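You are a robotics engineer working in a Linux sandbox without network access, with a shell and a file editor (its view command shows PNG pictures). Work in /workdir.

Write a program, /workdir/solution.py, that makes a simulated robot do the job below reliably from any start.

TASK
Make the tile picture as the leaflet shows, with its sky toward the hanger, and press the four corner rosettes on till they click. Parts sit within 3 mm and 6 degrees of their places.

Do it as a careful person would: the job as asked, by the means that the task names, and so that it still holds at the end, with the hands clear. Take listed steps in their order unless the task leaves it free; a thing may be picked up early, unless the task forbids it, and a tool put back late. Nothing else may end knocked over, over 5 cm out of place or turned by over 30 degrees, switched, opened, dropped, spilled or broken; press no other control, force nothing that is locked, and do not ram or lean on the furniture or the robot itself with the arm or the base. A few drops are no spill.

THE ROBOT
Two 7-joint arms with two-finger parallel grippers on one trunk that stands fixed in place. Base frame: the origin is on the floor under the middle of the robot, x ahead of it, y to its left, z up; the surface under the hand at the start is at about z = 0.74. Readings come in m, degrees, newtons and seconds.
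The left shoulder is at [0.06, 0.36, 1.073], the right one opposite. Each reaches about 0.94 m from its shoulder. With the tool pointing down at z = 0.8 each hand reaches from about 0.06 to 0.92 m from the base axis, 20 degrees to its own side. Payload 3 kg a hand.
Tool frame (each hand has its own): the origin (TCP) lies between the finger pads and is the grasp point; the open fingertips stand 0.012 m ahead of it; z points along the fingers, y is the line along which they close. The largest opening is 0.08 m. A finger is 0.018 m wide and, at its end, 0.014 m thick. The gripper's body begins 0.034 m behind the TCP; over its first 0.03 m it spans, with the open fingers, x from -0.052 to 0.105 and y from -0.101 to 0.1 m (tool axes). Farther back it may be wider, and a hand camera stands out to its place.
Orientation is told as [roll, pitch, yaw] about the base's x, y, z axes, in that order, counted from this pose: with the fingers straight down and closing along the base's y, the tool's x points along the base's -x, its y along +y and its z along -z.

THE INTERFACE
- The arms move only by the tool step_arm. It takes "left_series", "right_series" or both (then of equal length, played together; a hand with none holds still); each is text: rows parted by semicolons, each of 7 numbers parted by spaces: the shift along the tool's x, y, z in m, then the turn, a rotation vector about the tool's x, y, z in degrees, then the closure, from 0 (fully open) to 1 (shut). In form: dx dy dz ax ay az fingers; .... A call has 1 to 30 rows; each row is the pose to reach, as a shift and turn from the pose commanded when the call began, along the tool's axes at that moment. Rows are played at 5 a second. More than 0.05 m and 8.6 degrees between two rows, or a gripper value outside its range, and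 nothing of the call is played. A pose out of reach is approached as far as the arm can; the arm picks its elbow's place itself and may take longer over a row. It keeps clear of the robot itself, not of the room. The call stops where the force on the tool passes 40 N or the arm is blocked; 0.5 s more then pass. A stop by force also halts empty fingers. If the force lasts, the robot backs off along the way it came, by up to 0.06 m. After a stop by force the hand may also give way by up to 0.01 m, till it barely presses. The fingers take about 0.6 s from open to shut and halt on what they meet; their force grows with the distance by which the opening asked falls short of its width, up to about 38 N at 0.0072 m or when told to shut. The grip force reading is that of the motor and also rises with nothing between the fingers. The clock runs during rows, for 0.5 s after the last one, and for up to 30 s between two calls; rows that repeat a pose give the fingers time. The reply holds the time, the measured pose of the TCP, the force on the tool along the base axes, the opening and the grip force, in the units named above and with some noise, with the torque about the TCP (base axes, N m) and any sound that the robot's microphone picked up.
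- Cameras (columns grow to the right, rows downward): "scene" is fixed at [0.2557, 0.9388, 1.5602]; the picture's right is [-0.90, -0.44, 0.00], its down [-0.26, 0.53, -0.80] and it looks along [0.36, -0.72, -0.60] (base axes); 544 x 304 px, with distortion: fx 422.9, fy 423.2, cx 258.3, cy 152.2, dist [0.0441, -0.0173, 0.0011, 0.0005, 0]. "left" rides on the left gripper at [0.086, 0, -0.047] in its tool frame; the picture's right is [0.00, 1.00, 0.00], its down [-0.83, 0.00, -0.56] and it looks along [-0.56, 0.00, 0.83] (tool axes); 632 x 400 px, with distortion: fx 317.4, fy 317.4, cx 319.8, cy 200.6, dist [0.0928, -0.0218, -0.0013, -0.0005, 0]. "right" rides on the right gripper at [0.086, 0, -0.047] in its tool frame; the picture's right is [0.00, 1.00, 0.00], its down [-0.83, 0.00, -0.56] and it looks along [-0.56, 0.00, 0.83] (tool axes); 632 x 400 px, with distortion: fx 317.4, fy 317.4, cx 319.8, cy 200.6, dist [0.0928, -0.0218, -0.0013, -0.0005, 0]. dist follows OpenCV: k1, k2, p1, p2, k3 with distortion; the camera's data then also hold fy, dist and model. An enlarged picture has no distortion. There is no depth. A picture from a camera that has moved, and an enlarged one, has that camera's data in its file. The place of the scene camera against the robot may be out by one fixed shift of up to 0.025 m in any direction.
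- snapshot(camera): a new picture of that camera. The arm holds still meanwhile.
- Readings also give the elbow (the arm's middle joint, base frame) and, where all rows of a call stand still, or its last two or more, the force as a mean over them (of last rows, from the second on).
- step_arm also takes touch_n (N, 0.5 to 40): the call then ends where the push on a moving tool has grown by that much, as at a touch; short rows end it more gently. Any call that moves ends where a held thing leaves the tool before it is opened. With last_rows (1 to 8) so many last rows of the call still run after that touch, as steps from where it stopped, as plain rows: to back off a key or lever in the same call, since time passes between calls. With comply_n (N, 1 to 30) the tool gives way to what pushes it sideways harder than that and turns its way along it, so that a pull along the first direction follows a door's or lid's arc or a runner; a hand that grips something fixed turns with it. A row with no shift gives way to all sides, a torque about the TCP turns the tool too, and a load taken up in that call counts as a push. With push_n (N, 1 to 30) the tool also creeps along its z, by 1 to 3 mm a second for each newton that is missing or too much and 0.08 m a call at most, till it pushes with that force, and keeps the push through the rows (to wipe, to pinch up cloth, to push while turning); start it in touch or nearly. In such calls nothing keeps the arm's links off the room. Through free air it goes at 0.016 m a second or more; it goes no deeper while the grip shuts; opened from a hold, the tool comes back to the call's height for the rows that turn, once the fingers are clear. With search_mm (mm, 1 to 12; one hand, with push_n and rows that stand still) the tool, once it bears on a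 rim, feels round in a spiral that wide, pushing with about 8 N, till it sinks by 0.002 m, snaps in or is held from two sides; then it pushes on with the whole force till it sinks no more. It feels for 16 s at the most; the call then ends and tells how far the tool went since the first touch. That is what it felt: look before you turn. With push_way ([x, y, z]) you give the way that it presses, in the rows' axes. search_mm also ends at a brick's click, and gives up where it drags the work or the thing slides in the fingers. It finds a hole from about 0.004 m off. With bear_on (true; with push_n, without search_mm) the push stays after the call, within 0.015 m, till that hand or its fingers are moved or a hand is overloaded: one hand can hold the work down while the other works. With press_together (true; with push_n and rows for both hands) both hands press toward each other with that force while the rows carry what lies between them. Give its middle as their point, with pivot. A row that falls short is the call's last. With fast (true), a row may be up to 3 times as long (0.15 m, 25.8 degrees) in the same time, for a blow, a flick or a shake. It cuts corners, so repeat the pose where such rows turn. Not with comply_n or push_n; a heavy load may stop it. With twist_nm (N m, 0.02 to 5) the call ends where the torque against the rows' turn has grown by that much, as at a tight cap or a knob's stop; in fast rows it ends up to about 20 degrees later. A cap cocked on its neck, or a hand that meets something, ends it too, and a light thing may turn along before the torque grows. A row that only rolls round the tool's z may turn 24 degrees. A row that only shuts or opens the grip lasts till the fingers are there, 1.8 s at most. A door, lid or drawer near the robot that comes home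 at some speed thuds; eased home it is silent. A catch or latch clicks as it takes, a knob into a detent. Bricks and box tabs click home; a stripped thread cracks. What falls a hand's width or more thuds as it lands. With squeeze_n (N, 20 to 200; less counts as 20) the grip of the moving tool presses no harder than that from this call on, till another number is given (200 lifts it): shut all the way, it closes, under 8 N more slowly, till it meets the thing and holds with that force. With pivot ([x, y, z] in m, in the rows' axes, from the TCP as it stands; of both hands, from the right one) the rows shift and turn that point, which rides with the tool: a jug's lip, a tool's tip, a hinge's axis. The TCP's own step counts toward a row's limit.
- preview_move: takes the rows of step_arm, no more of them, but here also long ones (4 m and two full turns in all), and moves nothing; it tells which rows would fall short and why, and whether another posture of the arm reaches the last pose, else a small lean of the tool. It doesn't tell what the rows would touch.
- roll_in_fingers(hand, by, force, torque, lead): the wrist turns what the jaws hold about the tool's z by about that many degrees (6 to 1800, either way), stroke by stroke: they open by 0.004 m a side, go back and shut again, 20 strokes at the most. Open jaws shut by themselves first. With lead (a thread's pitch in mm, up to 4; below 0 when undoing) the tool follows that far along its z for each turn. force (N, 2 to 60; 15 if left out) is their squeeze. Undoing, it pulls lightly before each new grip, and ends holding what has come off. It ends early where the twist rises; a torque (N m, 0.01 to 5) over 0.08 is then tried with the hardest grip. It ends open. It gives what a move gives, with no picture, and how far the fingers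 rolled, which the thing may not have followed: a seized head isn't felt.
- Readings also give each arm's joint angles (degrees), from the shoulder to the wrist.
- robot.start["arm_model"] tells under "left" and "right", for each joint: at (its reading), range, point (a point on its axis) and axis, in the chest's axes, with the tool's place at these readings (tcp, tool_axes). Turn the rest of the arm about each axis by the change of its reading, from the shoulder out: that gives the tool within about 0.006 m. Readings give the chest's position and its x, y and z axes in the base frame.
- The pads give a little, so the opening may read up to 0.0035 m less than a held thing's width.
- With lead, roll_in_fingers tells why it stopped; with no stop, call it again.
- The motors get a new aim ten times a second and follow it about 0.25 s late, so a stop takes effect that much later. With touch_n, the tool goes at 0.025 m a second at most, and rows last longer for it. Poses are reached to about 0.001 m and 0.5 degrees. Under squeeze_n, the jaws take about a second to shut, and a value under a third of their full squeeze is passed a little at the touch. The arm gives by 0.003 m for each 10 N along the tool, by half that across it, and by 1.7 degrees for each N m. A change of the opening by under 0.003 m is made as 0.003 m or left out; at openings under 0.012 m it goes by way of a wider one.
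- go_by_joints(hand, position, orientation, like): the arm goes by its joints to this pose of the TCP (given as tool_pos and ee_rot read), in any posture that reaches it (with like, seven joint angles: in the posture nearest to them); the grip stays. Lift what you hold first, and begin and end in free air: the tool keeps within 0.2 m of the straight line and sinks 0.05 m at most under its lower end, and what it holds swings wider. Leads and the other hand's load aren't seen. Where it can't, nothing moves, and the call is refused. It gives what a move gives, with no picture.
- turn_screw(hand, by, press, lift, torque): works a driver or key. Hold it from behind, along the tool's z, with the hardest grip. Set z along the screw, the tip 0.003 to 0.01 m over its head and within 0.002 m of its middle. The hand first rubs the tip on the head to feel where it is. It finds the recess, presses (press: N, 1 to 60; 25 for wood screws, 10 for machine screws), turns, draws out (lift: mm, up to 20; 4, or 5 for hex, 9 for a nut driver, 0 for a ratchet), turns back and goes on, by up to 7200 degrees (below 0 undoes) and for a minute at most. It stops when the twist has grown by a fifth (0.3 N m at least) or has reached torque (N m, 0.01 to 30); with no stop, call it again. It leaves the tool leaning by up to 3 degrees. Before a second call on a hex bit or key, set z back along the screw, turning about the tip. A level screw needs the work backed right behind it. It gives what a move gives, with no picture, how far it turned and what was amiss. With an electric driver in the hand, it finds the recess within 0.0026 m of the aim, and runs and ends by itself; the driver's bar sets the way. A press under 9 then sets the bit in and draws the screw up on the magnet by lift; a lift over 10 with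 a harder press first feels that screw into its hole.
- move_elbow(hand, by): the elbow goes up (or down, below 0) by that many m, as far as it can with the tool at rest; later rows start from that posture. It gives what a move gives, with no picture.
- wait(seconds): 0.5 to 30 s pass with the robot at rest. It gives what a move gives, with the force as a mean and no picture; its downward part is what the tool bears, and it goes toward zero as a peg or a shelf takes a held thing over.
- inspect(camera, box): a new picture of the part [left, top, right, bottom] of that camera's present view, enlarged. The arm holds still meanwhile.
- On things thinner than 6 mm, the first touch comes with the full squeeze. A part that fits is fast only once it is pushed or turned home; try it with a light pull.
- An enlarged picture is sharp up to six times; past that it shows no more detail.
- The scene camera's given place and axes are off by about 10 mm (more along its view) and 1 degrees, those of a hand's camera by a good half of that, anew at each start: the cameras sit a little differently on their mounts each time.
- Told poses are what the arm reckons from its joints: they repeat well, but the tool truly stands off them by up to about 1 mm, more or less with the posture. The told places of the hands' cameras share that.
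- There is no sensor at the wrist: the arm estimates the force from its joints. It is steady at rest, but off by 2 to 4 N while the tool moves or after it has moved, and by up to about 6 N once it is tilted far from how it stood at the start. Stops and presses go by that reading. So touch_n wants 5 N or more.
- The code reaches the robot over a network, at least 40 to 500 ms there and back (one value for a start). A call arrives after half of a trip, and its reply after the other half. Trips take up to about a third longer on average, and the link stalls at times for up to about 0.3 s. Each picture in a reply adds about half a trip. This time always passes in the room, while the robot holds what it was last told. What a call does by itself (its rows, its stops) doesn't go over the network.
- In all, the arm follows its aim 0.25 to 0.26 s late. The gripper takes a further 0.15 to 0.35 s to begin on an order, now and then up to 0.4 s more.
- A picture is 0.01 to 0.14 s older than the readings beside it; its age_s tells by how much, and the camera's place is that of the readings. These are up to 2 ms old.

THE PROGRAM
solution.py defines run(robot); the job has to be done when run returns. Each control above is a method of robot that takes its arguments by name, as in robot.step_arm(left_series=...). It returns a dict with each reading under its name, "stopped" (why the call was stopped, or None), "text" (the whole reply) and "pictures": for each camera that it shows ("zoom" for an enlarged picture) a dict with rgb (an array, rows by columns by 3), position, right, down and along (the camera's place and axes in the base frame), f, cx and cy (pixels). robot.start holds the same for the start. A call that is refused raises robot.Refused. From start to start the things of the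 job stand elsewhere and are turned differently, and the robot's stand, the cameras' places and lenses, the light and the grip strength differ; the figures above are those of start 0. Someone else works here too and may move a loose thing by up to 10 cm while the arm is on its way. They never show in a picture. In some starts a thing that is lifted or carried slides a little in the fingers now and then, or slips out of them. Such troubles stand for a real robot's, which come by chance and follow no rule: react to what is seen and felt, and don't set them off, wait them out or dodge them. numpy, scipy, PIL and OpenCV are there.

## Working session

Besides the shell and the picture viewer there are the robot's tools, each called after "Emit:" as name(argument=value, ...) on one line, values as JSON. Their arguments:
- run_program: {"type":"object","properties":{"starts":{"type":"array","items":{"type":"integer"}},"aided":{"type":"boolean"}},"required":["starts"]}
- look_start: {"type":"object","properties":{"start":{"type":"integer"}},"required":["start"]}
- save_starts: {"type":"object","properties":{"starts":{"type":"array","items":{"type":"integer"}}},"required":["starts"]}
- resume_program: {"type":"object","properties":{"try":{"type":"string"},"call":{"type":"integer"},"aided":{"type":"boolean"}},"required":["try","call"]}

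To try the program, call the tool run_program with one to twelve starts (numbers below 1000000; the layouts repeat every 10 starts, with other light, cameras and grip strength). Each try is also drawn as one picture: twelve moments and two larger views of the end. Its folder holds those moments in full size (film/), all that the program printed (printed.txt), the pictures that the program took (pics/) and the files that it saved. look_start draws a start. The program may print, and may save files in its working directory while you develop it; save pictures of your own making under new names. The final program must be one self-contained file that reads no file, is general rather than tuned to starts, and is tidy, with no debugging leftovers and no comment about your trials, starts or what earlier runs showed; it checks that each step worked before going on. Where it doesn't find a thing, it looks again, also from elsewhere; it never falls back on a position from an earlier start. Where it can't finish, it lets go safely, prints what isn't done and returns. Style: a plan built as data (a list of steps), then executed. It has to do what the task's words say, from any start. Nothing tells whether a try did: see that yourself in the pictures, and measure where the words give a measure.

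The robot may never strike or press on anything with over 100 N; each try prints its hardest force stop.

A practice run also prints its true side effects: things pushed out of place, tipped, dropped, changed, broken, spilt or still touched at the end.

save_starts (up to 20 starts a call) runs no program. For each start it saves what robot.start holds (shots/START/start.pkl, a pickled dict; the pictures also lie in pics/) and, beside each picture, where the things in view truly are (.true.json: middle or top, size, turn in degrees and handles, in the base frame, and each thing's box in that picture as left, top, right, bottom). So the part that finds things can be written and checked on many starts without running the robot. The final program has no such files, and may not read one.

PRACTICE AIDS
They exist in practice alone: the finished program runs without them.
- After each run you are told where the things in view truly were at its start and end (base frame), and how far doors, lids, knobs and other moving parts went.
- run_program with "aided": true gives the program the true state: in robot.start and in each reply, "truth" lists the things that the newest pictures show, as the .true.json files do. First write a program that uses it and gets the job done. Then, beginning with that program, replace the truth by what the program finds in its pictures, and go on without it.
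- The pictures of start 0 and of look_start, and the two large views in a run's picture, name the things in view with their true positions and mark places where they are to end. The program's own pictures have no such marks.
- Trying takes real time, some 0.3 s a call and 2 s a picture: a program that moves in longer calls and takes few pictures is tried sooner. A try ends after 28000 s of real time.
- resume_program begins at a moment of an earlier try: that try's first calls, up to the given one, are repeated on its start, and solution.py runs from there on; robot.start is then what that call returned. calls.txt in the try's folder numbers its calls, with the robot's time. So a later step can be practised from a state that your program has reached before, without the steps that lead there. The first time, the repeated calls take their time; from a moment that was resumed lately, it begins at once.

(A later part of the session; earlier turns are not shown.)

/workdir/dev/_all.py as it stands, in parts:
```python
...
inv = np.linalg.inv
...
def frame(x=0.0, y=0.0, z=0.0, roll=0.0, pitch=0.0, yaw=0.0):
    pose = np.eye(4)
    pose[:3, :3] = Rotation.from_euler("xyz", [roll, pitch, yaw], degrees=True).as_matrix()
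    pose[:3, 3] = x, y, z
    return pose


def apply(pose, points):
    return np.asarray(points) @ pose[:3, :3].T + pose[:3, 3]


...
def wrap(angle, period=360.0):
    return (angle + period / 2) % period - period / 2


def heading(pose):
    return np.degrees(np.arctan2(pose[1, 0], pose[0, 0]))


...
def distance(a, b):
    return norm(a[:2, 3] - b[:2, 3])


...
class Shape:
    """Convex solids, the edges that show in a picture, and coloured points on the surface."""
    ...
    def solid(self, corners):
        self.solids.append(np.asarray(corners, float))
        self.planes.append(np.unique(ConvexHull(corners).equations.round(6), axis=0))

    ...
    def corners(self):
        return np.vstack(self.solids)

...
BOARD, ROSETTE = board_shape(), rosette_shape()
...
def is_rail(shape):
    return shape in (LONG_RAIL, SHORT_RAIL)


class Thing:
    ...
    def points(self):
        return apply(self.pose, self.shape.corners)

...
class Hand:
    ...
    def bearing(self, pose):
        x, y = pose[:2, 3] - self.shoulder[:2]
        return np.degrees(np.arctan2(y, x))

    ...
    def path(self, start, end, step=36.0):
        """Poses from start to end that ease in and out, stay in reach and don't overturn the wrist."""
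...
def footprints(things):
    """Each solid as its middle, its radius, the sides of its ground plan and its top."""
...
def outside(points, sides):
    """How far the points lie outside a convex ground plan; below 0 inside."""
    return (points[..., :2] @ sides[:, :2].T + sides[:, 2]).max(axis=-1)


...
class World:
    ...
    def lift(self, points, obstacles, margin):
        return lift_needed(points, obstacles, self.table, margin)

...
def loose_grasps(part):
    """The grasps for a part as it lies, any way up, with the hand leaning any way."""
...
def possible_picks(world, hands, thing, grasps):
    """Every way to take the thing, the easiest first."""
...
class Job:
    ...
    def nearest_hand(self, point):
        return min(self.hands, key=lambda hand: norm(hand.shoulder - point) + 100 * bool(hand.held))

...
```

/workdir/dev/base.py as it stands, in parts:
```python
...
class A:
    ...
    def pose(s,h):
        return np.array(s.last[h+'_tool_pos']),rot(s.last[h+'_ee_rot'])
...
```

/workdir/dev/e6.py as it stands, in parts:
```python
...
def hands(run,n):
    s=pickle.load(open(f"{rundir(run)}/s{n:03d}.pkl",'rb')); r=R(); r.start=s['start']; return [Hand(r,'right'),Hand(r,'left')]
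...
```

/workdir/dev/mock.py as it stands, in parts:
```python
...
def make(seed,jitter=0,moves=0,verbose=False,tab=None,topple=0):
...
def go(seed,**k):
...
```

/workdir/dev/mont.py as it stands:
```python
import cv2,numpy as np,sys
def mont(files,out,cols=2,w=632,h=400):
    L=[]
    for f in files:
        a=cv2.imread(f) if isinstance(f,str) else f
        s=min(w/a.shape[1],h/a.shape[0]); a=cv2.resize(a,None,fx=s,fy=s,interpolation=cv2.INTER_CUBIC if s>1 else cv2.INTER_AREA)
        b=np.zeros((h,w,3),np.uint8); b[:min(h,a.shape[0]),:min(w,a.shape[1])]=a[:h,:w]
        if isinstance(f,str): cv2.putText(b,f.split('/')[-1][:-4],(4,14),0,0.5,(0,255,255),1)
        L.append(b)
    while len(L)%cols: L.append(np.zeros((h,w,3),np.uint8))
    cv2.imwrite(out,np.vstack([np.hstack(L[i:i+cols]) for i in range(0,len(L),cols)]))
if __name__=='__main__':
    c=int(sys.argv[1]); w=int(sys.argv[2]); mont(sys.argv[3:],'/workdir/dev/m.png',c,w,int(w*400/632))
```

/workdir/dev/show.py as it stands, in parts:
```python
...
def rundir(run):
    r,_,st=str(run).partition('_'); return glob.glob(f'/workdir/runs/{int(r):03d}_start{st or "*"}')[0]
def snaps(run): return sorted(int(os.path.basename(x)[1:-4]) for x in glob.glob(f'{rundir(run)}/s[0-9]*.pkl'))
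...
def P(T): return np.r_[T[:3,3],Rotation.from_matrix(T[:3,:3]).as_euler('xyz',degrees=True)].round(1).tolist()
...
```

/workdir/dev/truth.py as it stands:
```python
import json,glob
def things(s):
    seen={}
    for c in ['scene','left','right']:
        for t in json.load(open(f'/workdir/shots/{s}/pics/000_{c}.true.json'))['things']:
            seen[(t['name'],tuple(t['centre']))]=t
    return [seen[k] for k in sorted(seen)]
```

View /workdir/runs/026_start43/film.png

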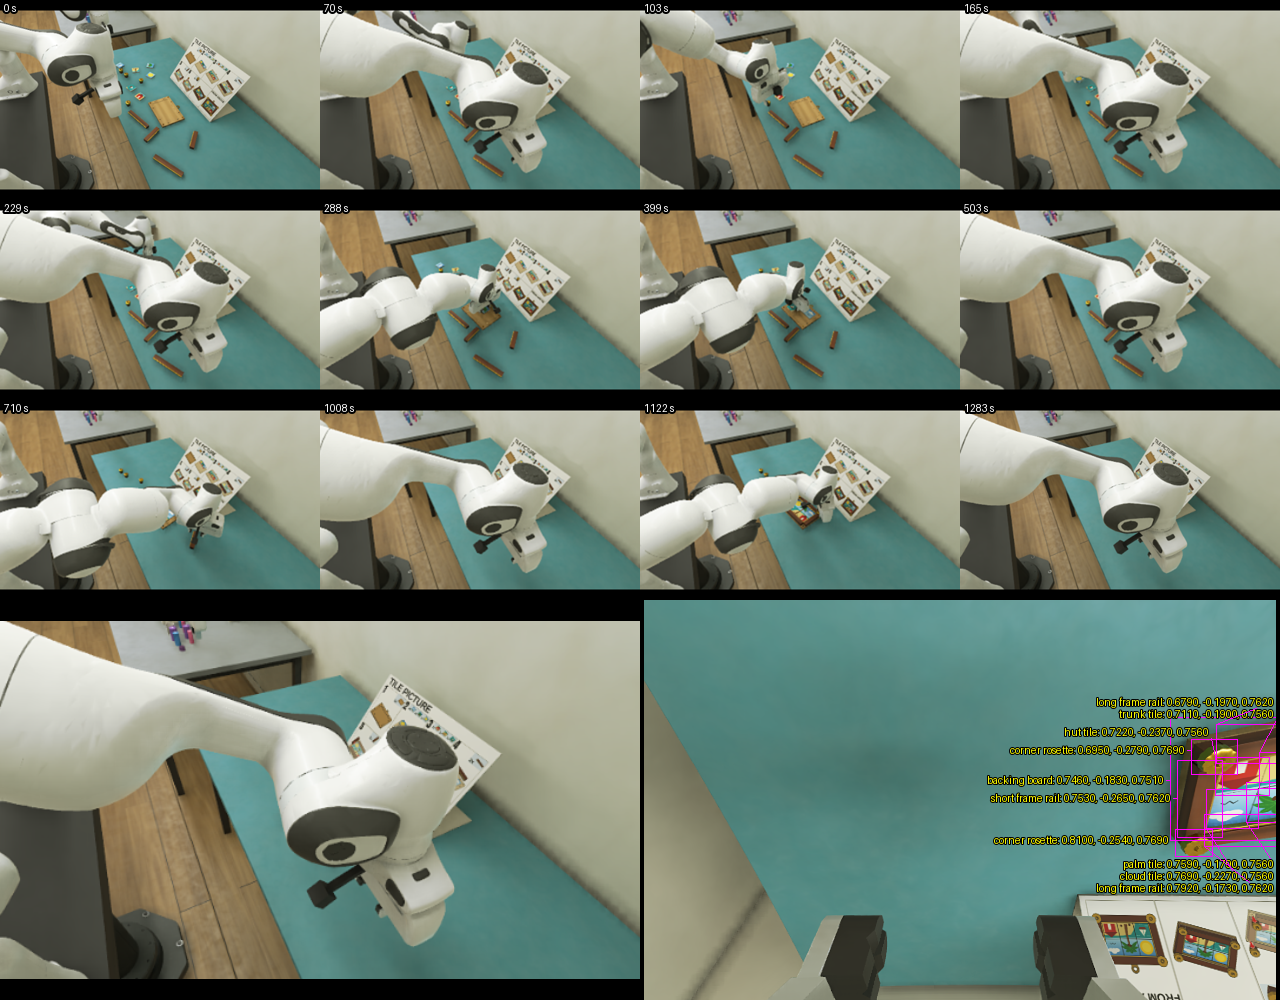

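```bash
cd /workdir/runs/026_start43; grep -n -i "force on\|stopp\|blocked" log.txt | cut -c1-330 | head; ls pics | tail -6; cd /workdir/dev; cat show.py | head -30; cat dig.py | head -30
```

```text
116:   #83 250.5 l 3  [605.4, 157.7, 754.0] [0.1, -12.1, -60.2] F [0.9, 1.6, 0.1] gap 57.1 J [14, 36, 6, 123, 18, 11, -59] ['stops so far: 1, the hardest at 40 N', 'stopped in row 2 (left hand): the force on the tool passed its limit at 40 N (the readings are from after the stop); the commanded pose is now the measured one']
237:   #157 438.6 l 13 {'touch_n': 8} [665.7, 112.4, 755.4] [0.0, 0.1, 0.4] F [0.1, 0.5, 0.3] gap 47.1 J [33, 46, -11, 100, 14, 35, 13] ['stops so far: 1, the hardest at 40 N', "stopped in row 13 (left hand): the force on the tool changed by as much as was asked; the commanded pose now lies on the row's line, as far along as the
251:   #167 466.3 r 20  [695.7, -82.7, 792.9] [-0.4, 0.0, 158.4] F [0.9, 1.5, 0.7] gap 0.0 J [-11, 58, 43, 88, -47, 52, -110] ['stops so far: 1, the hardest at 40 N', 'stopped in row 14 (right hand): the held thing left the tool; the commanded pose is now the measured one']
360:   #229 624.7 r 2 {'push_n': 9, 'search_mm': 3, 'push_way': [0.006981260297961675, 0.00523583623467443, 0.9999619232868697]} [794.8, -182.8, 773.4] [-0.4, 0.5, 103.5] F [1.5, 2.4, 3.7] gap 22.4 J [-8, 67, 34, 66, -38, 56, -73] ['the right tool went since the first touch: [-0.0011, -0.0001, -0.0075]', 'stops so far: 1, the ha
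451:   #286 755.5 r 16  [690.1, -71.4, 813.5] [0.2, 0.0, 71.0] F [0.9, 0.5, 0.9] gap 0.0 J [-2, 50, 32, 90, -32, 49, -28] ['stops so far: 1, the hardest at 40 N', 'stopped in row 9 (right hand): the held thing left the tool; the commanded pose is now the measured one']
671:   #419 1172.2 l 2 {'push_n': 9, 'search_mm': 3, 'push_way': [0.0017453283658984313, 0.001745325707611866, 0.9999969538288951]} [659.6, -117.4, 785.7] [0.0, 0.1, -166.1] F [-1.8, 0.4, 0.2] gap 27.4 J [26, 64, 20, 62, -21, 56, -118] ['the left tool went since the first touch: [-0.0009, 0.0007, -0.008]', 'stops so far: 1, the 
696:   #434 1216.1 l 13 {'touch_n': 8} [589.9, 185.9, 770.7] [0.0, 0.1, -149.3] F [0.3, 2.4, 1.1] gap 27.5 J [-1, 34, 17, 123, -22, 25, -115] ['stops so far: 1, the hardest at 40 N', "stopped in row 13 (left hand): the force on the tool changed by as much as was asked; the commanded pose now lies on the row's line, as far along 
720:   #452 1263.5 r 2 {'push_n': 9, 'search_mm': 3, 'push_way': [-0.001745328365898186, 0.003490646098658944, 0.9999923845803572]} [696.1, -277.6, 785.1] [-0.7, 0.5, -75.9] F [2.9, 2.2, 3.5] gap 27.4 J [-3, 41, 11, 104, -11, 36, 90] ['the right tool went since the first touch: [-0.0006, -0.0008, -0.0079]', 'stops so far: 1, the
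492_right.json
492_right.png
499_right.json
499_right.png
510_right.json
510_right.png
from lib import *
from mont import mont
BYNAME={s.name:s for s in SH.values()}
def rundir(run):
    r,_,st=str(run).partition('_'); return glob.glob(f'/workdir/runs/{int(r):03d}_start{st or "*"}')[0]
def snaps(run): return sorted(int(os.path.basename(x)[1:-4]) for x in glob.glob(f'{rundir(run)}/s[0-9]*.pkl'))
def state(run,n):
    d=rundir(run)
    k=sorted(int(os.path.basename(x)[1:-4]) for x in glob.glob(f'{d}/s[0-9]*.pkl')).index(n)
    f=sorted([x for x in glob.glob(f'{d}/pics/*.png') if int(os.path.basename(x).split('_')[0])>0],key=lambda x:int(os.path.basename(x).split('_')[0]))[k]; side='left' if 'left' in f.split('/')[-1] else 'right'
    p=loadpic(f); s=pickle.load(open(f'{d}/s{n:03d}.pkl','rb')); h=s['hands'][side]
    told=camera_pose(p); tool=told@inv(h['mount'])
    riders=[Thing(finger_shape(h['gap']),tool)]
    held=None
    if h['held']: held=Thing(BYNAME[h['held']],tool@h['hold']); riders.append(held)
    v=View(p,told@h['err'],riders)
    w=World(); w.table=s['table']
    if s['board'] is not None: w.board=Thing(BOARD,s['board'])
    w.seated={k:Thing(BYNAME[a],b) for k,(a,b) in s['seated'].items()}
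    w.loose=[Thing(BYNAME[a],b) for a,b in s['loose']]
    if held:
        t=min([t for t in w.loose if t.shape is held.shape],key=lambda t:norm(t.pose[:3,3]-held.pose[:3,3]),default=None)
        if t: w.loose.remove(t)
    return v,w,held,tool,h
def P(T): return np.r_[T[:3,3],Rotation.from_matrix(T[:3,:3]).as_euler('xyz',degrees=True)].round(1).tolist()
if __name__=='__main__':
    run=sys.argv[1]; ims=[]
    for n in sys.argv[2:]:
        raw=n.endswith('r'); n=int(n.rstrip('r'))
        v,w,held,tool,h=state(run,n)
import sys,re,glob
r,s=sys.argv[1].split('_'); L=open(glob.glob(f'/workdir/runs/{int(r):03d}_start{s}')[0]+'/log.txt').read().split('\n')
lo,hi=(int(sys.argv[2]),int(sys.argv[3])) if len(sys.argv)>3 else (0,9999); full=len(sys.argv)>4; n=0; on=False
for l in L:
    m=re.match(r'\s+#(\d+)',l)
    if m: n=int(m.group(1))
    if not lo<=n<=hi: continue
    l=l.replace('np.float64','').replace('.0,',',').replace('.0]',']').replace(', ',' ').replace("'",'')
    if m:
        if full: print(re.sub(r' J \[.*?\]','',l)[:150].strip())
        continue
    if l.startswith(('DROP','!!')): on=True
    if l.startswith('< sits') and 'True' in l: on=False
    if (on or full) and l.startswith(('DROP','!!','< search','< fit_fallen','< take (','< goal','< measure','< push_home True','> push_home','< sits')) or full and l.startswith('< confirm'): print(n,re.sub(r' [\d.]+s$','',l)[:170])
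```

```bash
cd /workdir/runs/026_start43; sed -n 98,135p log.txt | cut -c1-260
```

```text
> advance ======== palm tile
> move_part ('palm tile', [873.1, 237.4, 739.2, 0.0, 0.0, -125.9])
> take palm tile
   #73 225.2 r 17  [619.8, -529.8, 1031.1] [0.2, 0.0, -0.1] F [1.9, 1.7, 1.9] gap 53.0 J [-32, 8, 16, 113, -2, 57, -14] 
   #74 229.4 l 16  [872.0, 237.9, 809.5] [0.1, -11.9, -36.0] F [0.1, 0.6, -1.0] gap 66.1 J [10, 67, -6, 52, 14, 50, -35] 
   #75 snapshot {'camera': 'left'}
< confirm palm tile True [0.92, 0.81] [873.3, 237.4, 739.5, -0.0, 0.1, -125.8]
   #76 234.3 l 11 {'touch_n': 12} [871.9, 238.2, 765.3] [0.0, -11.9, -36.0] F [0.9, -0.2, 0.3] gap 66.1 J [10, 73, -5, 47, 14, 48, -35] 
   #77 236.5 l 6 {'touch_n': 10} [872.0, 238.2, 754.3] [0.0, -11.9, -36.0] F [0.7, 0.8, 0.6] gap 66.1 J [10, 75, -5, 45, 14, 48, -34] 
   #78 238.6 l 3  [872.0, 238.1, 754.5] [0.1, -11.9, -36.0] F [0.7, 0.8, 0.6] gap 47.1 J [10, 75, -5, 45, 14, 48, -34] 
< take ('palm tile', 'left', [0.0, -1.5, 15.0, 0.0, -12.0, 90.0], 47.1, 'tool', [872.0, 238.1, 754.5, 0.1, -11.9, -36.0]) 1.8s
> set_down left
< goal ([605.0, 156.8, 739.2, 0.0, 0.0, -150.0], 'tilt 0', 'tool', [604.3, 158.1, 754.2, 0.0, -12.0, -60.0]) 0.0s
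   #79 243.2 l 18  [604.3, 158.4, 778.9] [0.0, -11.8, -60.2] F [-0.4, 1.4, -0.2] gap 47.1 J [15, 32, 5, 124, 18, 14, -58] 
   #80 snapshot {'camera': 'left'}
< measure_hold (True, [0.54, -0.34, -0.61, 0.04, 0.02, -0.06], 0.85) 0.2s
   #81 245.6 l 3  [605.0, 157.8, 773.4] [0.2, -12.2, -60.2] F [-1.6, 0.0, 2.1] gap 47.1 J [14, 33, 6, 124, 18, 13, -58] 
   #82 249.1 l 13 {'touch_n': 8} [605.7, 157.6, 754.5] [0.2, -12.1, -60.2] F [-0.2, 0.4, 3.1] gap 47.1 J [14, 36, 6, 123, 18, 11, -59] 
   #83 250.5 l 3  [605.4, 157.7, 754.0] [0.1, -12.1, -60.2] F [0.9, 1.6, 0.1] gap 57.1 J [14, 36, 6, 123, 18, 11, -59] ['stops so far: 1, the hardest at 40 N', 'stopped in row 2 (left hand): the force on the tool passed its limit at 40 N (the readings are from
   #84 252.2 l 4  [604.9, 157.9, 798.8] [0.2, -12.1, -60.2] F [-0.2, 1.6, 1.4] gap 57.1 J [14, 30, 5, 125, 17, 16, -57] ['stops so far: 1, the hardest at 40 N']
> take palm tile
   #85 256.7 l 16  [619.7, 530.5, 1030.7] [0.1, 0.2, 0.0] F [-0.5, -0.3, -0.5] gap 57.1 J [4, 9, -22, 113, 3, 58, -19] ['stops so far: 1, the hardest at 40 N']
   #86 261.6 r 20  [606.9, 79.8, 836.2] [-0.3, 0.2, 26.4] F [1.3, 3.4, 2.8] gap 66.1 J [18, 47, 25, 88, -24, 50, 26] ['stops so far: 1, the hardest at 40 N']
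   #87 263.4 r 4  [605.3, 157.0, 811.2] [0.2, 0.2, 30.1] F [2.1, 0.2, 0.6] gap 66.1 J [26, 58, 24, 70, -25, 56, 24] ['stops so far: 1, the hardest at 40 N']
   #88 snapshot {'camera': 'right'}
< confirm palm tile True [0.92, 0.81] [605.8, 159.3, 738.1, 0.0, -0.0, -149.8]
   #89 268.0 r 12 {'touch_n': 12} [606.1, 160.0, 766.2] [0.2, 0.1, 30.0] F [1.4, 2.1, 0.6] gap 66.1 J [28, 64, 23, 67, -25, 53, 24] ['stops so far: 1, the hardest at 40 N']
   #90 270.1 r 6 {'touch_n': 10} [605.8, 159.7, 754.2] [0.2, 0.2, 30.0] F [0.1, 2.1, 1.5] gap 66.1 J [28, 65, 22, 66, -25, 52, 24] ['stops so far: 1, the hardest at 40 N']
   #91 272.2 r 3  [605.5, 160.0, 754.2] [-0.1, -0.1, 30.0] F [-1.1, 1.8, 2.4] gap 47.1 J [28, 65, 22, 66, -26, 52, 25] ['stops so far: 1, the hardest at 40 N']
< take ('palm tile', 'right', [-0.1, 0.0, 16.1, 0.0, -0.0, 180.0], 47.1, 'tool', [605.5, 160.0, 754.2, -0.1, -0.1, 30.0]) 0.8s
> seat right
   #92 276.7 r 17  [759.5, -178.6, 791.9] [-0.2, -0.4, 103.7] F [1.0, 0.3, 0.4] gap 47.1 J [-11, 59, 34, 80, -37, 52, -70] ['stops so far: 1, the hardest at 40 N']
   #93 snapshot {'camera': 'right'}
< measure_hold (True, [-0.67, 0.02, -0.09, -0.26, -0.03, 0.38], 0.8) 0.2s
< confirm board True [0.83, 0.4] [735.1, -186.2, 738.6, 0.2, 0.1, -76.4]
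   #94 279.4 r 3  [758.7, -184.7, 779.6] [-0.6, -0.1, 104.2] F [1.2, 2.2, 0.9] gap 47.1 J [-11, 59, 34, 80, -38, 50, -70] ['stops so far: 1, the hardest at 40 N']
   #95 281.7 r 7 {'touch_n': 9} [758.9, -185.2, 769.6] [-0.6, -0.1, 104.2] F [0.8, 1.9, 1.9] gap 47.1 J [-11, 60, 33, 80, -38, 50, -70] ['stops so far: 1, the hardest at 40 N']
   #96 283.8 r 6  [757.4, -179.4, 770.0] [-0.5, 0.0, 104.1] F [0.4, 0.7, 1.5] gap 47.1 J [-10, 60, 33, 80, -38, 50, -70] ['stops so far: 1, the hardest at 40 N']
```

```bash
cd /workdir/dev; cat > ends.py <<'EOF'
import sys,glob,os,cv2,numpy as np
run=int(sys.argv[1]); ims=[]
for d in sorted(glob.glob(f'/workdir/runs/{run:03d}_start*'),key=lambda d:int(d.split('start')[-1])):
    f=sorted(glob.glob(d+'/pics/*.png'),key=lambda x:int(os.path.basename(x).split('_')[0]))[-1]
    im=cv2.imread(f)[20:330,120:520].copy(); cv2.putText(im,d.split('start')[-1],(5,25),0,0.8,(255,255,255),2); ims.append(im)
while len(ims)%4: ims.append(ims[0]*0)
cv2.imwrite('m.png',np.vstack([np.hstack(ims[i:i+4]) for i in range(0,len(ims),4)]))
EOF
python3 ends.py 26; for d in ../runs/026_start*; do echo $d $(grep -c -i "snap" $d/calls.txt) $(grep -o -i "snap[^s]" $d/log.txt | wc -l) $(grep -c "> press_again" $d/log.txt); done
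```

```text
../runs/026_start40 111 4 0
../runs/026_start41 81 4 0
../runs/026_start42 116 4 0
../runs/026_start43 100 4 0
../runs/026_start44 89 4 0
../runs/026_start45 124 4 0
../runs/026_start46 70 4 0
../runs/026_start47 85 4 0
../runs/026_start48 67 4 0
../runs/026_start49 103 4 0
../runs/026_start50 86 4 0
../runs/026_start51 84 4 0
```

View /workdir/dev/m.png

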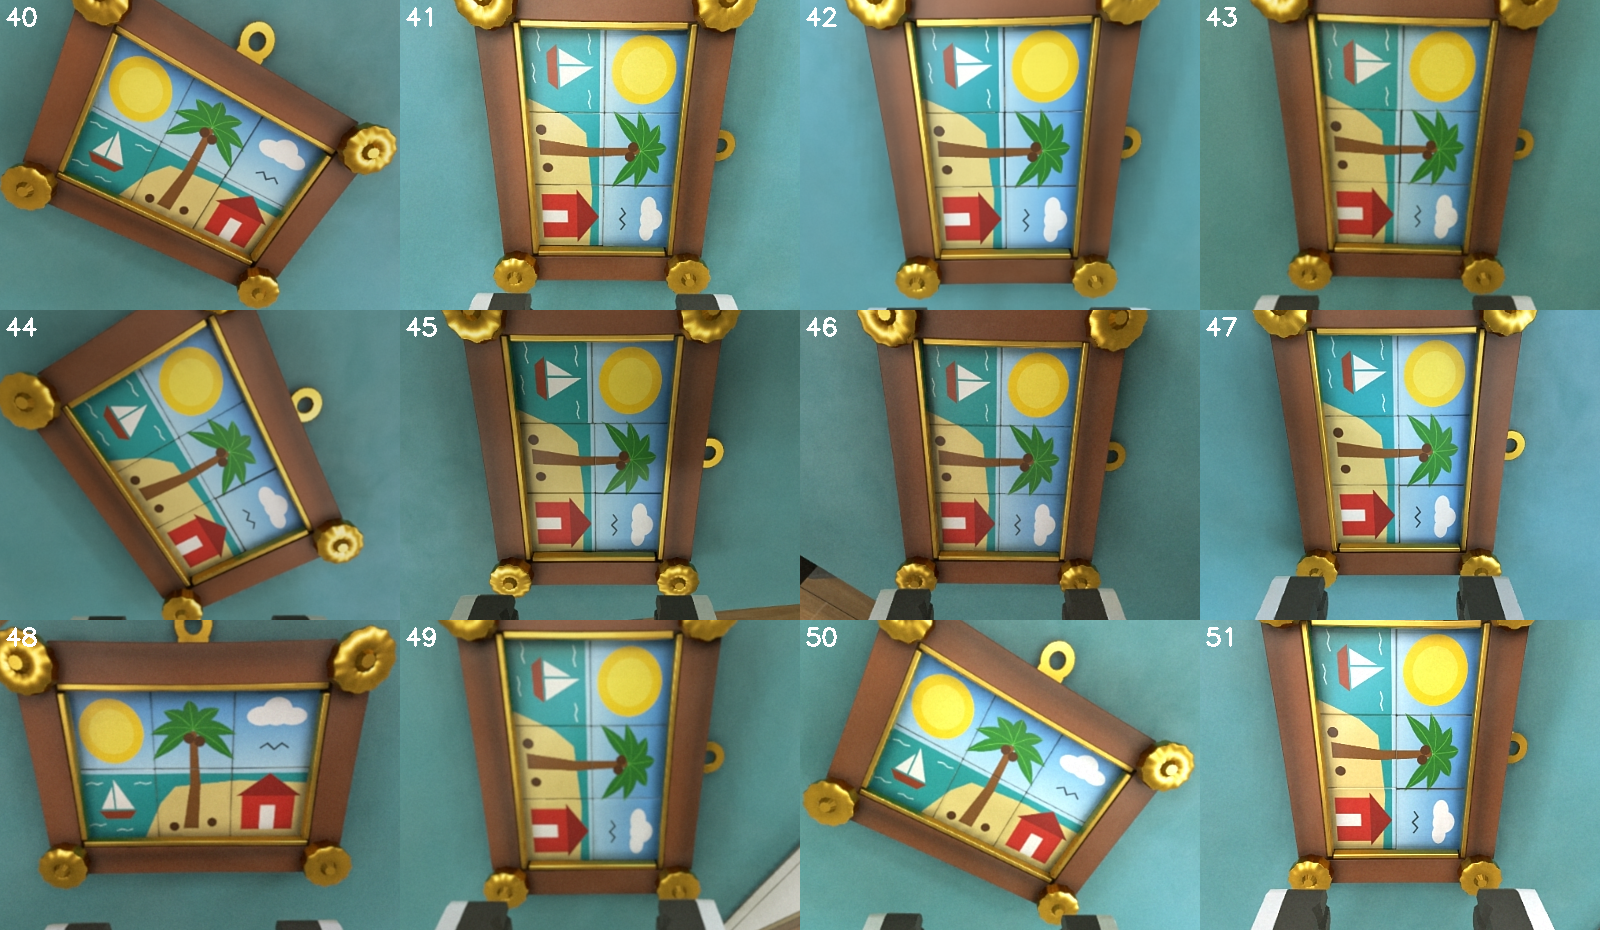

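```bash
cd /workdir/dev; cat mock.py; cat lib.py | head -60
```

```text
from show import *
import _all as A
from truth import things
class Rob:
    class Refused(Exception): pass
    def __init__(s,start): s.start=start
def make(seed,jitter=0,moves=0,verbose=False,tab=None,topple=0):
    st=pickle.load(open(f'../shots/{seed%30}/start.pkl','rb')); rng=np.random.default_rng(seed)
    job=Job(Rob(st),build_plan()); w=job.world; ev=[]; job.ev=ev
    vs=[View(st['pictures'][h],camera_pose(st['pictures'][h])) for h in('left','right')]
    T=[]
    for k in (0,10,20):
        for t in things(seed%10+k):
            if t['name'] in SH:
                q=true_thing(t)
                if not any(o.shape is q.shape and distance(o.pose,q.pose)<12 for o in T): T.append(q)
    assert len(T)==15,(len(T),[(t.shape.name,P(t.pose)) for t in T])
    for t in T: t.pose=t.pose@frame(*rng.normal(size=2)*jitter,0,yaw=rng.normal()*jitter)
    w.board=[t for t in T if t.shape is BOARD][0]; w.loose=[t for t in T if t.shape is not BOARD]
    w.map_table(vs); job.calibrated=job.up_to_date=True
    for _ in range(moves):
        for _ in range(100):
            t=T[rng.integers(15)]; a=rng.uniform(0,6.28); r=rng.uniform(40,100); old=t.pose
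            t.pose=frame(r*np.cos(a),r*np.sin(a))@t.pose@frame(yaw=rng.uniform(-15,15)); pts=apply(t.pose,t.shape.edges[:,:3])
            far=min(distance(t.pose,frame(*h.shoulder)) for h in job.hands)
            if w.lift(pts,w.obstacles(t),12)<2 and outside(pts,w.table_sides).max()<-10 and far<880 and t.pose[0,3]<915: break
            t.pose=old
    job.rng=rng; job.topple=topple
    return job
def play(h,poses,**o):
    j=CUR[0]; w=j.world; ob=w.obstacles(h.held) if not getattr(j,'dragging',0) else []
    for p in poses:
        if h.reach(p)>FULL_REACH+1: j.ev.append(f'REACH {h.reach(p):.0f}')
    p=poses[-1]
    if len(poses)>3 and 'touch_n' not in o and not getattr(j,'fine',0):
        for q in poses[1:-1]:
            pts=hand_points(h.gap,h.gap)
            if h.held: pts=np.vstack([pts,apply(h.hold,h.held.shape.edges[::2,:3])])
            if norm(q[:2,3]-h.aim[:2,3])>8 and norm(q[:2,3]-p[:2,3])>8 and h.held is not None and w.lift(apply(q,pts),ob,0)>1.5: j.ev.append('HIT'); break
    h.aim=h.pose=p; j.calls=getattr(j,'calls',0)+1
    if h.closure<1 and not h.held: h.gap=80*(1-h.closure)
    if h.held: h.held.pose=h.pose@h.hold
CUR=[None]
Hand.play=play; Hand.look=lambda h:None; Hand.push_down=lambda h,*a:setattr(h,'clicks',h.clicks+1); Job.lower=lambda *a:True
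World.confirm=lambda *a,**k:True; Job.measure_hold=lambda *a:True; Job.sits=lambda *a:True
def _survey(j): raise SystemExit
_take=Job.take
def take(j,t,choose):
    def c():
        p=choose()
        if p: p.hand.nextgap=p.grasp.width-.7; j.last=p
        return p
    r=_take(j,t,c)
    if r:
        p=j.last; j.ev.append(f"{t.shape.name.replace(' tile','').replace(' rail','')[:5]}:{p.hand.side[0]}"+(f"/L{tilt(p.grasp.pose@DOWN):.0f}" if tilt(p.grasp.pose@DOWN)>1 else '')+(f"/o{p.opening-p.grasp.width:.0f}" if p.opening-p.grasp.width<12 else ''))
    return r
Job.take=take
def set_opening(h,o):
    h.closure=float(np.clip(1-o/80,0,1)); h.gap=h.nextgap if o==0 else o
Hand.set_opening=set_opening
def go(seed,**k):
    j=make(seed,**k); CUR[0]=j; t0=time.time(); b0=j.world.board.pose; res='OK'
    try:
        w=j.world; done=set(); n=0
        while j.steps_left:
            st=j.steps_left[0]
            if st.name not in done and len(st.shape.rests)>1 and j.rng.random()<j.topple:
                done.add(st.name); t=[t for t in w.loose if t.shape is st.shape][0]; rest=st.shape.rests[j.rng.integers(1,len(st.shape.rests))]
                if rest.pitch: rest=st.shape.rests[3]
                for _ in range(200):
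                    a=j.rng.random(); c=a*t.pose[:2,3]+(1-a)*w.board.pose[:2,3]+j.rng.normal(size=2)*40
                    p=frame(*c,w.table,yaw=j.rng.uniform(0,360))@st.shape.resting(rest_turn(rest)); pts=apply(p,t.shape.edges[:,:3])
                    if lift_needed(pts,w.obstacles(t),-1e9,3)<0 and outside(pts,w.table_sides).max()<-10: t.pose=p; j.ev.append(f'[TOPPLE {rest.roll}]'); break
            try: j.advance(st)
            except Trouble as e:
                n+=1
                if 'looked at' not in str(e) or n>20: raise
                t=w.lost.pop(); t.pose=w.laid(t).pose if w.laid(t) else frame(*t.middle[:2],w.table)@t.shape.resting(t.levelled(t.nearest_rest()).pose); w.loose.append(t); j.ev.append(f'>{tilt(t.pose):.0f}')
    except Trouble as e: res='FAIL '+j.steps_left[0].name+': '+str(e)
    return j,res,time.time()-t0,distance(b0,j.world.board.pose)
if __name__=='__main__':
    for s in eval(sys.argv[1]):
        j,res,t,d=go(s,**eval(sys.argv[2] if len(sys.argv)>2 else '{}'))
        print(s,res,f'{t:.0f}s board {d:.0f}mm',len(j.ev),' '.join(j.ev) if len(sys.argv)<=3 or res!='OK' else '',flush=True)
import glob,sys,os
_src=''.join(open(f).read() for f in sorted(glob.glob('/workdir/dev/'+os.environ.get('SRC','src')+'/*.py')))
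open('/workdir/dev/_all.py','w').write(_src)
sys.path.insert(0,'/workdir/dev')
from _all import *
import json,pickle,time
def loadpic(path):
    path=path.replace('.png','')
    p=json.load(open(path+'.json')); p['rgb']=cv2.imread(path+'.png')[...,::-1].copy(); return p
def draw(view,things,others=(),scale=2):
    im=cv2.resize(view.rgb[...,::-1],None,fx=scale,fy=scale,interpolation=cv2.INTER_CUBIC)
    for t in things:
        e=t.shape.edges_from(apply(inv(t.pose),view.pose[:3,3])); P=apply(t.pose,e[:,:3])
        P=P[view.visible(P,t,list(things)+list(others))]
        for u in view.project(P): cv2.circle(im,tuple(int(a) for a in ((u+.5)*scale-.5)*8),6,(255,0,255),-1,cv2.LINE_AA,3)
    return im
SH={'backing board':BOARD,'corner rosette':ROSETTE,'long frame rail':LONG_RAIL,'short frame rail':SHORT_RAIL,**{n+' tile':s for n,s in TILES.items()}}
def true_thing(t):
    s=SH[t['name']]; p=frame(t['centre'][0]*1000,t['centre'][1]*1000,t['foot_top_z'][0]*1000,yaw=t['yaw'])
    if s is BOARD: p=p@frame(y=-11.2)
    if s in (LONG_RAIL,SHORT_RAIL): p=p@frame(y=1.5)
    return Thing(s,p)
```

```bash
cd /workdir/dev; export OMP_NUM_THREADS=1 OPENBLAS_NUM_THREADS=1; cat > t_lay.py <<'EOF'
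from mock import *
for s in range(10):
    j=make(s); w=j.world; T=w.things
    gaps=[]
    for a in T:
        pts=apply(a.pose,a.shape.edges[:,:3])
        gaps.append(min(outside(pts,sd).min() for _,_,sd,_ in footprints([t for t in T if t is not a])))
    far=[min(distance(t.pose,frame(*h.shoulder)) for h in j.hands) for t in T]
    edge=[-outside(t.points(),w.table_sides).max() for t in T]
    xs=[t.pose[0,3] for t in T]; ys=[t.pose[1,3] for t in T]
    lf=w.leaflet[0]
    lg=min(apply(inv(lf.pose),t.points())[:,0].max()*-1 if abs(apply(inv(lf.pose),t.pose[:3,3])[1]-lf.shape.corners[:,1].mean())<np.ptp(lf.shape.corners[:,1])/2+20 else 999 for t in T)
    print(s,'gap',np.sort(gaps)[:4].round(),'far',np.sort(far)[-2:].round(),'edge',round(min(edge)),'x',round(min(xs)),round(max(xs)),'y',round(min(ys)),round(max(ys)),'board',P(w.board.pose)[:2],'leaf',P(lf.pose)[:2],round(heading(lf.pose)),round(lg),'sh',j.hands[0].shoulder.round())
EOF
python3 t_lay.py
```

```text
0 gap [21. 30. 33. 33.] far [836. 840.] edge -6 x 582 865 y -389 398 board [729.2, -70.0] leaf [971.9, -135.6] -8 55 sh [  60. -360. 1073.]
1 gap [23. 27. 29. 32.] far [848. 849.] edge 14 x 558 903 y -447 433 board [748.8, -87.4] leaf [941.1, -45.5] -3 45 sh [  60. -360. 1073.]
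2 gap [18. 21. 26. 29.] far [809. 837.] edge 32 x 580 844 y -627 237 board [800.8, -152.0] leaf [960.6, 22.9] 1 73 sh [  60. -360. 1073.]
3 gap [23. 23. 26. 31.] far [797. 821.] edge 31 x 589 872 y -468 332 board [764.8, -189.8] leaf [940.0, -0.0] 0 84 sh [  60. -360. 1073.]
4 gap [21. 30. 34. 34.] far [869. 880.] edge 28 x 578 913 y -508 371 board [739.2, -171.6] leaf [991.9, 20.2] 1 90 sh [  60. -360. 1073.]
5 gap [20. 27. 31. 33.] far [852. 873.] edge -21 x 545 932 y -354 474 board [699.6, -44.9] leaf [959.9, -140.5] -8 120 sh [  60. -360. 1073.]
6 gap [23. 25. 25. 28.] far [836. 845.] edge 21 x 575 896 y -448 389 board [799.4, -104.8] leaf [960.0, 73.8] 4 58 sh [  60. -360. 1073.]
7 gap [17. 20. 26. 28.] far [806. 856.] edge 30 x 571 903 y -423 444 board [805.3, -119.5] leaf [969.9, 84.3] 5 41 sh [  60. -360. 1073.]
8 gap [23. 28. 30. 32.] far [871. 876.] edge 11 x 545 928 y -327 495 board [714.2, 49.6] leaf [928.4, -76.1] -5 57 sh [  60. -360. 1073.]
9 gap [17. 18. 19. 25.] far [788. 805.] edge 31 x 578 861 y -382 494 board [734.8, -40.0] leaf [860.9, -27.5] -2 34 sh [  60. -360. 1073.]
```

```bash
cd /workdir/dev; export OMP_NUM_THREADS=1 OPENBLAS_NUM_THREADS=1; cat > t_rand.py <<'EOF'
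import mock
from mock import *
_make=mock.make
def make2(seed,**k):
    j=_make(seed%10,topple=k.get('topple',0)); w=j.world; rng=np.random.default_rng(1000+seed); j.rng=rng
    d=rundir(f'26_{40+seed%10}'); s=pickle.load(open(f'{d}/s{snaps(f"26_{40+seed%10}")[-1]:03d}.pkl','rb'))
    w.table_sides=s['sides']; w.leaflet=[]
    for pose,solids in s['leaflet']:
        sh=Shape('leaflet',0)
        for c in solids: sh.solid(c)
        w.leaflet.append(Thing(sh,pose))
    mirror=-1 if rng.random()<0.25 else 1
    placed=[]
    for t in [w.board]+w.loose:
        for _ in range(3000):
            if t.shape is BOARD: x,y=rng.uniform(690,820),rng.uniform(-210,80)
            elif is_rail(t.shape): x,y=rng.uniform(540,905),rng.uniform(-630,-100) if rng.random()<.9 else rng.uniform(-100,200)
            else: x,y=rng.uniform(545,935),rng.uniform(-110,500) if rng.random()<.95 else rng.uniform(-450,-100)
            t.pose=frame(x,mirror*y,w.table,yaw=rng.uniform(0,360)); pts=apply(t.pose,t.shape.edges[:,:3])
            far=min(distance(t.pose,frame(*h.shoulder)) for h in j.hands)
            if far<885 and outside(pts,w.table_sides).max()<-10 and w.lift(pts,footprints(placed),16)<2 and w.lift(pts,footprints(w.leaflet),30)<2: break
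        else: print('no place')
        placed.append(t)
    return j
mock.make=make2
if __name__=='__main__':
    for s in eval(sys.argv[1]):
        j,res,t,d=go(s,**eval(sys.argv[2] if len(sys.argv)>2 else '{}'))
        odd=[e for e in j.ev if e.startswith(('HIT','REACH'))]
        print(s,res,f'{t:.0f}s board {d:.0f}mm',len(j.ev),odd or '',' '.join(j.ev) if res!='OK' else '',flush=True)
EOF
(timeout 560 python3 t_rand.py "range(0,60)" > o0.txt 2>&1 &  timeout 560 python3 t_rand.py "range(60,120)" > o1.txt 2>&1; wait); cat o0.txt o1.txt | grep -v " OK .*[0-9] *$" | cut -c1-260; cat o0.txt o1.txt | wc -l;  cat o0.txt o1.txt | awk '{print $6}' | sort -n | tail -5
```

```text
0 FAIL right rail: the fingers cannot get at the short rail 16s board 60mm 13  trunk:r board:r sun:l sun:r palm:r cloud:r boat:l boat:r trunk:r hut:l long:r long:r short:r
2 FAIL right rail: the fingers cannot get at the short rail 11s board 60mm 13  board:r sun:l/L18 sun:l palm:r/L6 palm:r cloud:r boat:r trunk:l/L24 trunk:l hut:l long:r long:l short:r
6 FAIL bottom rail: the fingers cannot get at the long rail 10s board 119mm 11  board:r sun:r palm:l/L27 palm:r cloud:l cloud:r boat:l/L18 boat:r trunk:r hut:r long:r
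9 FAIL right rail: the fingers cannot get at the short rail 10s board 20mm 13  board:l sun:r sun:l palm:l cloud:r cloud:l boat:l trunk:l hut:l long:l long:l/L18 long:l short:l
25 FAIL bottom rail: the fingers cannot get at the long rail 19s board 52mm 13  board:r sun:l/L12 sun:r palm:l palm:r cloud:l/L6 cloud:r boat:l boat:r trunk:r hut:r long:r short:r
63 FAIL right rail: the fingers cannot get at the short rail 9s board 108mm 14  board:r sun:r palm:l/L6 palm:r cloud:r/L12 cloud:r boat:l trunk:r hut:l hut:r long:r long:r/L18 long:r short:r
64 FAIL right rail: the fingers cannot get at the short rail 13s board 64mm 14  board:r sun:l sun:r palm:r cloud:l cloud:r boat:r trunk:l trunk:r hut:l/L6 hut:r long:r long:r short:r
67 FAIL right rail: the fingers cannot get at the short rail 12s board 100mm 14  board:r sun:r palm:r/o10 cloud:l/L6 cloud:r boat:l boat:r trunk:l trunk:r hut:l/L12 hut:r long:r long:r short:r
74 FAIL bottom rail: the fingers cannot get at the long rail 7s board 30mm 10  board:l sun:l/L12 sun:l palm:l cloud:l boat:l trunk:l hut:l/L27 hut:l long:l
76 FAIL left rail: the fingers cannot get at the short rail 6s board 60mm 10  board:l sun:l palm:l cloud:l/L12 cloud:l boat:l trunk:l hut:l long:r long:r
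53
23
23
24
24
24
```

```bash
cd /workdir/dev; export OMP_NUM_THREADS=1 OPENBLAS_NUM_THREADS=1; cat > t_r2.py <<'EOF'
from t_rand import *
for s in (0,2,6,9,25,63,64,67,74,76):
    j=make2(s); w=j.world
    for t in w.loose:
        if is_rail(t.shape):
            h=j.nearest_hand(t.middle)
            if distance(t.pose,frame(*h.shoulder))>790: print(s,t.shape.name,P(t.pose)[:2],'far %.0f'%distance(t.pose,frame(*h.shoulder)),'rel %.0f'%abs(wrap(heading(t.pose)-h.bearing(t.pose),180)),len(possible_picks(w,j.hands,t,loose_grasps(t))),end=' | ')
    print()
print('true layouts')
for s in range(10):
    j=mock._make(s) if hasattr(mock,'_make') else None
    import t_rand; j=t_rand._make(s); w=j.world
    print(s,[(t.shape.name[:5],round(distance(t.pose,frame(*h.shoulder))),round(abs(wrap(heading(t.pose)-h.bearing(t.pose),180 if is_rail(t.shape) else 90)))) for t in w.loose for h in [j.nearest_hand(t.middle)] if distance(t.pose,frame(*h.shoulder))>790 or is_rail(t.shape) and distance(t.pose,frame(*h.shoulder))>740])
EOF
python3 t_r2.py
```

```text
0 short rail [871.6, -363.4] far 812 rel 87 0 | 
2 short rail [895.4, -202.7] far 850 rel 68 0 | 
6 long rail [851.8, -606.1] far 829 rel 80 0 | 
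9 long rail [900.0, 337.2] far 840 rel 37 176 | 9 short rail [875.3, 518.9] far 830 rel 89 0 | 
25 long rail [897.0, -296.4] far 840 rel 84 0 | 
63 long rail [891.8, -546.1] far 852 rel 26 130 | 63 short rail [852.5, 36.2] far 856 rel 58 0 | 
64 short rail [896.0, -556.5] far 859 rel 57 0 | 
67 short rail [869.6, -502.1] far 822 rel 89 0 | 
74 long rail [879.0, -50.9] far 875 rel 62 0 | 74 short rail [901.1, -603.9] far 876 rel 41 67 | 
76 short rail [865.5, -158.6] far 830 rel 71 0 | 
true layouts
0 [('cloud', 793, 5), ('roset', 836, 39), ('short', 788, 52), ('sun t', 840, 8)]
1 [('roset', 849, 26), ('short', 845, 18), ('sun t', 848, 34)]
2 [('hut t', 837, 24), ('palm ', 809, 6)]
3 [('palm ', 821, 27), ('short', 742, 46), ('sun t', 797, 43)]
4 [('roset', 869, 36), ('roset', 880, 10), ('short', 795, 9), ('sun t', 806, 25)]
5 [('roset', 852, 44), ('hut t', 800, 18), ('short', 772, 74), ('sun t', 873, 2)]
6 [('cloud', 845, 5), ('roset', 836, 32)]
7 [('roset', 856, 36), ('short', 777, 18), ('short', 806, 31)]
8 [('roset', 876, 19), ('roset', 871, 32), ('long ', 745, 38), ('palm ', 833, 25)]
9 [('roset', 805, 1)]
```

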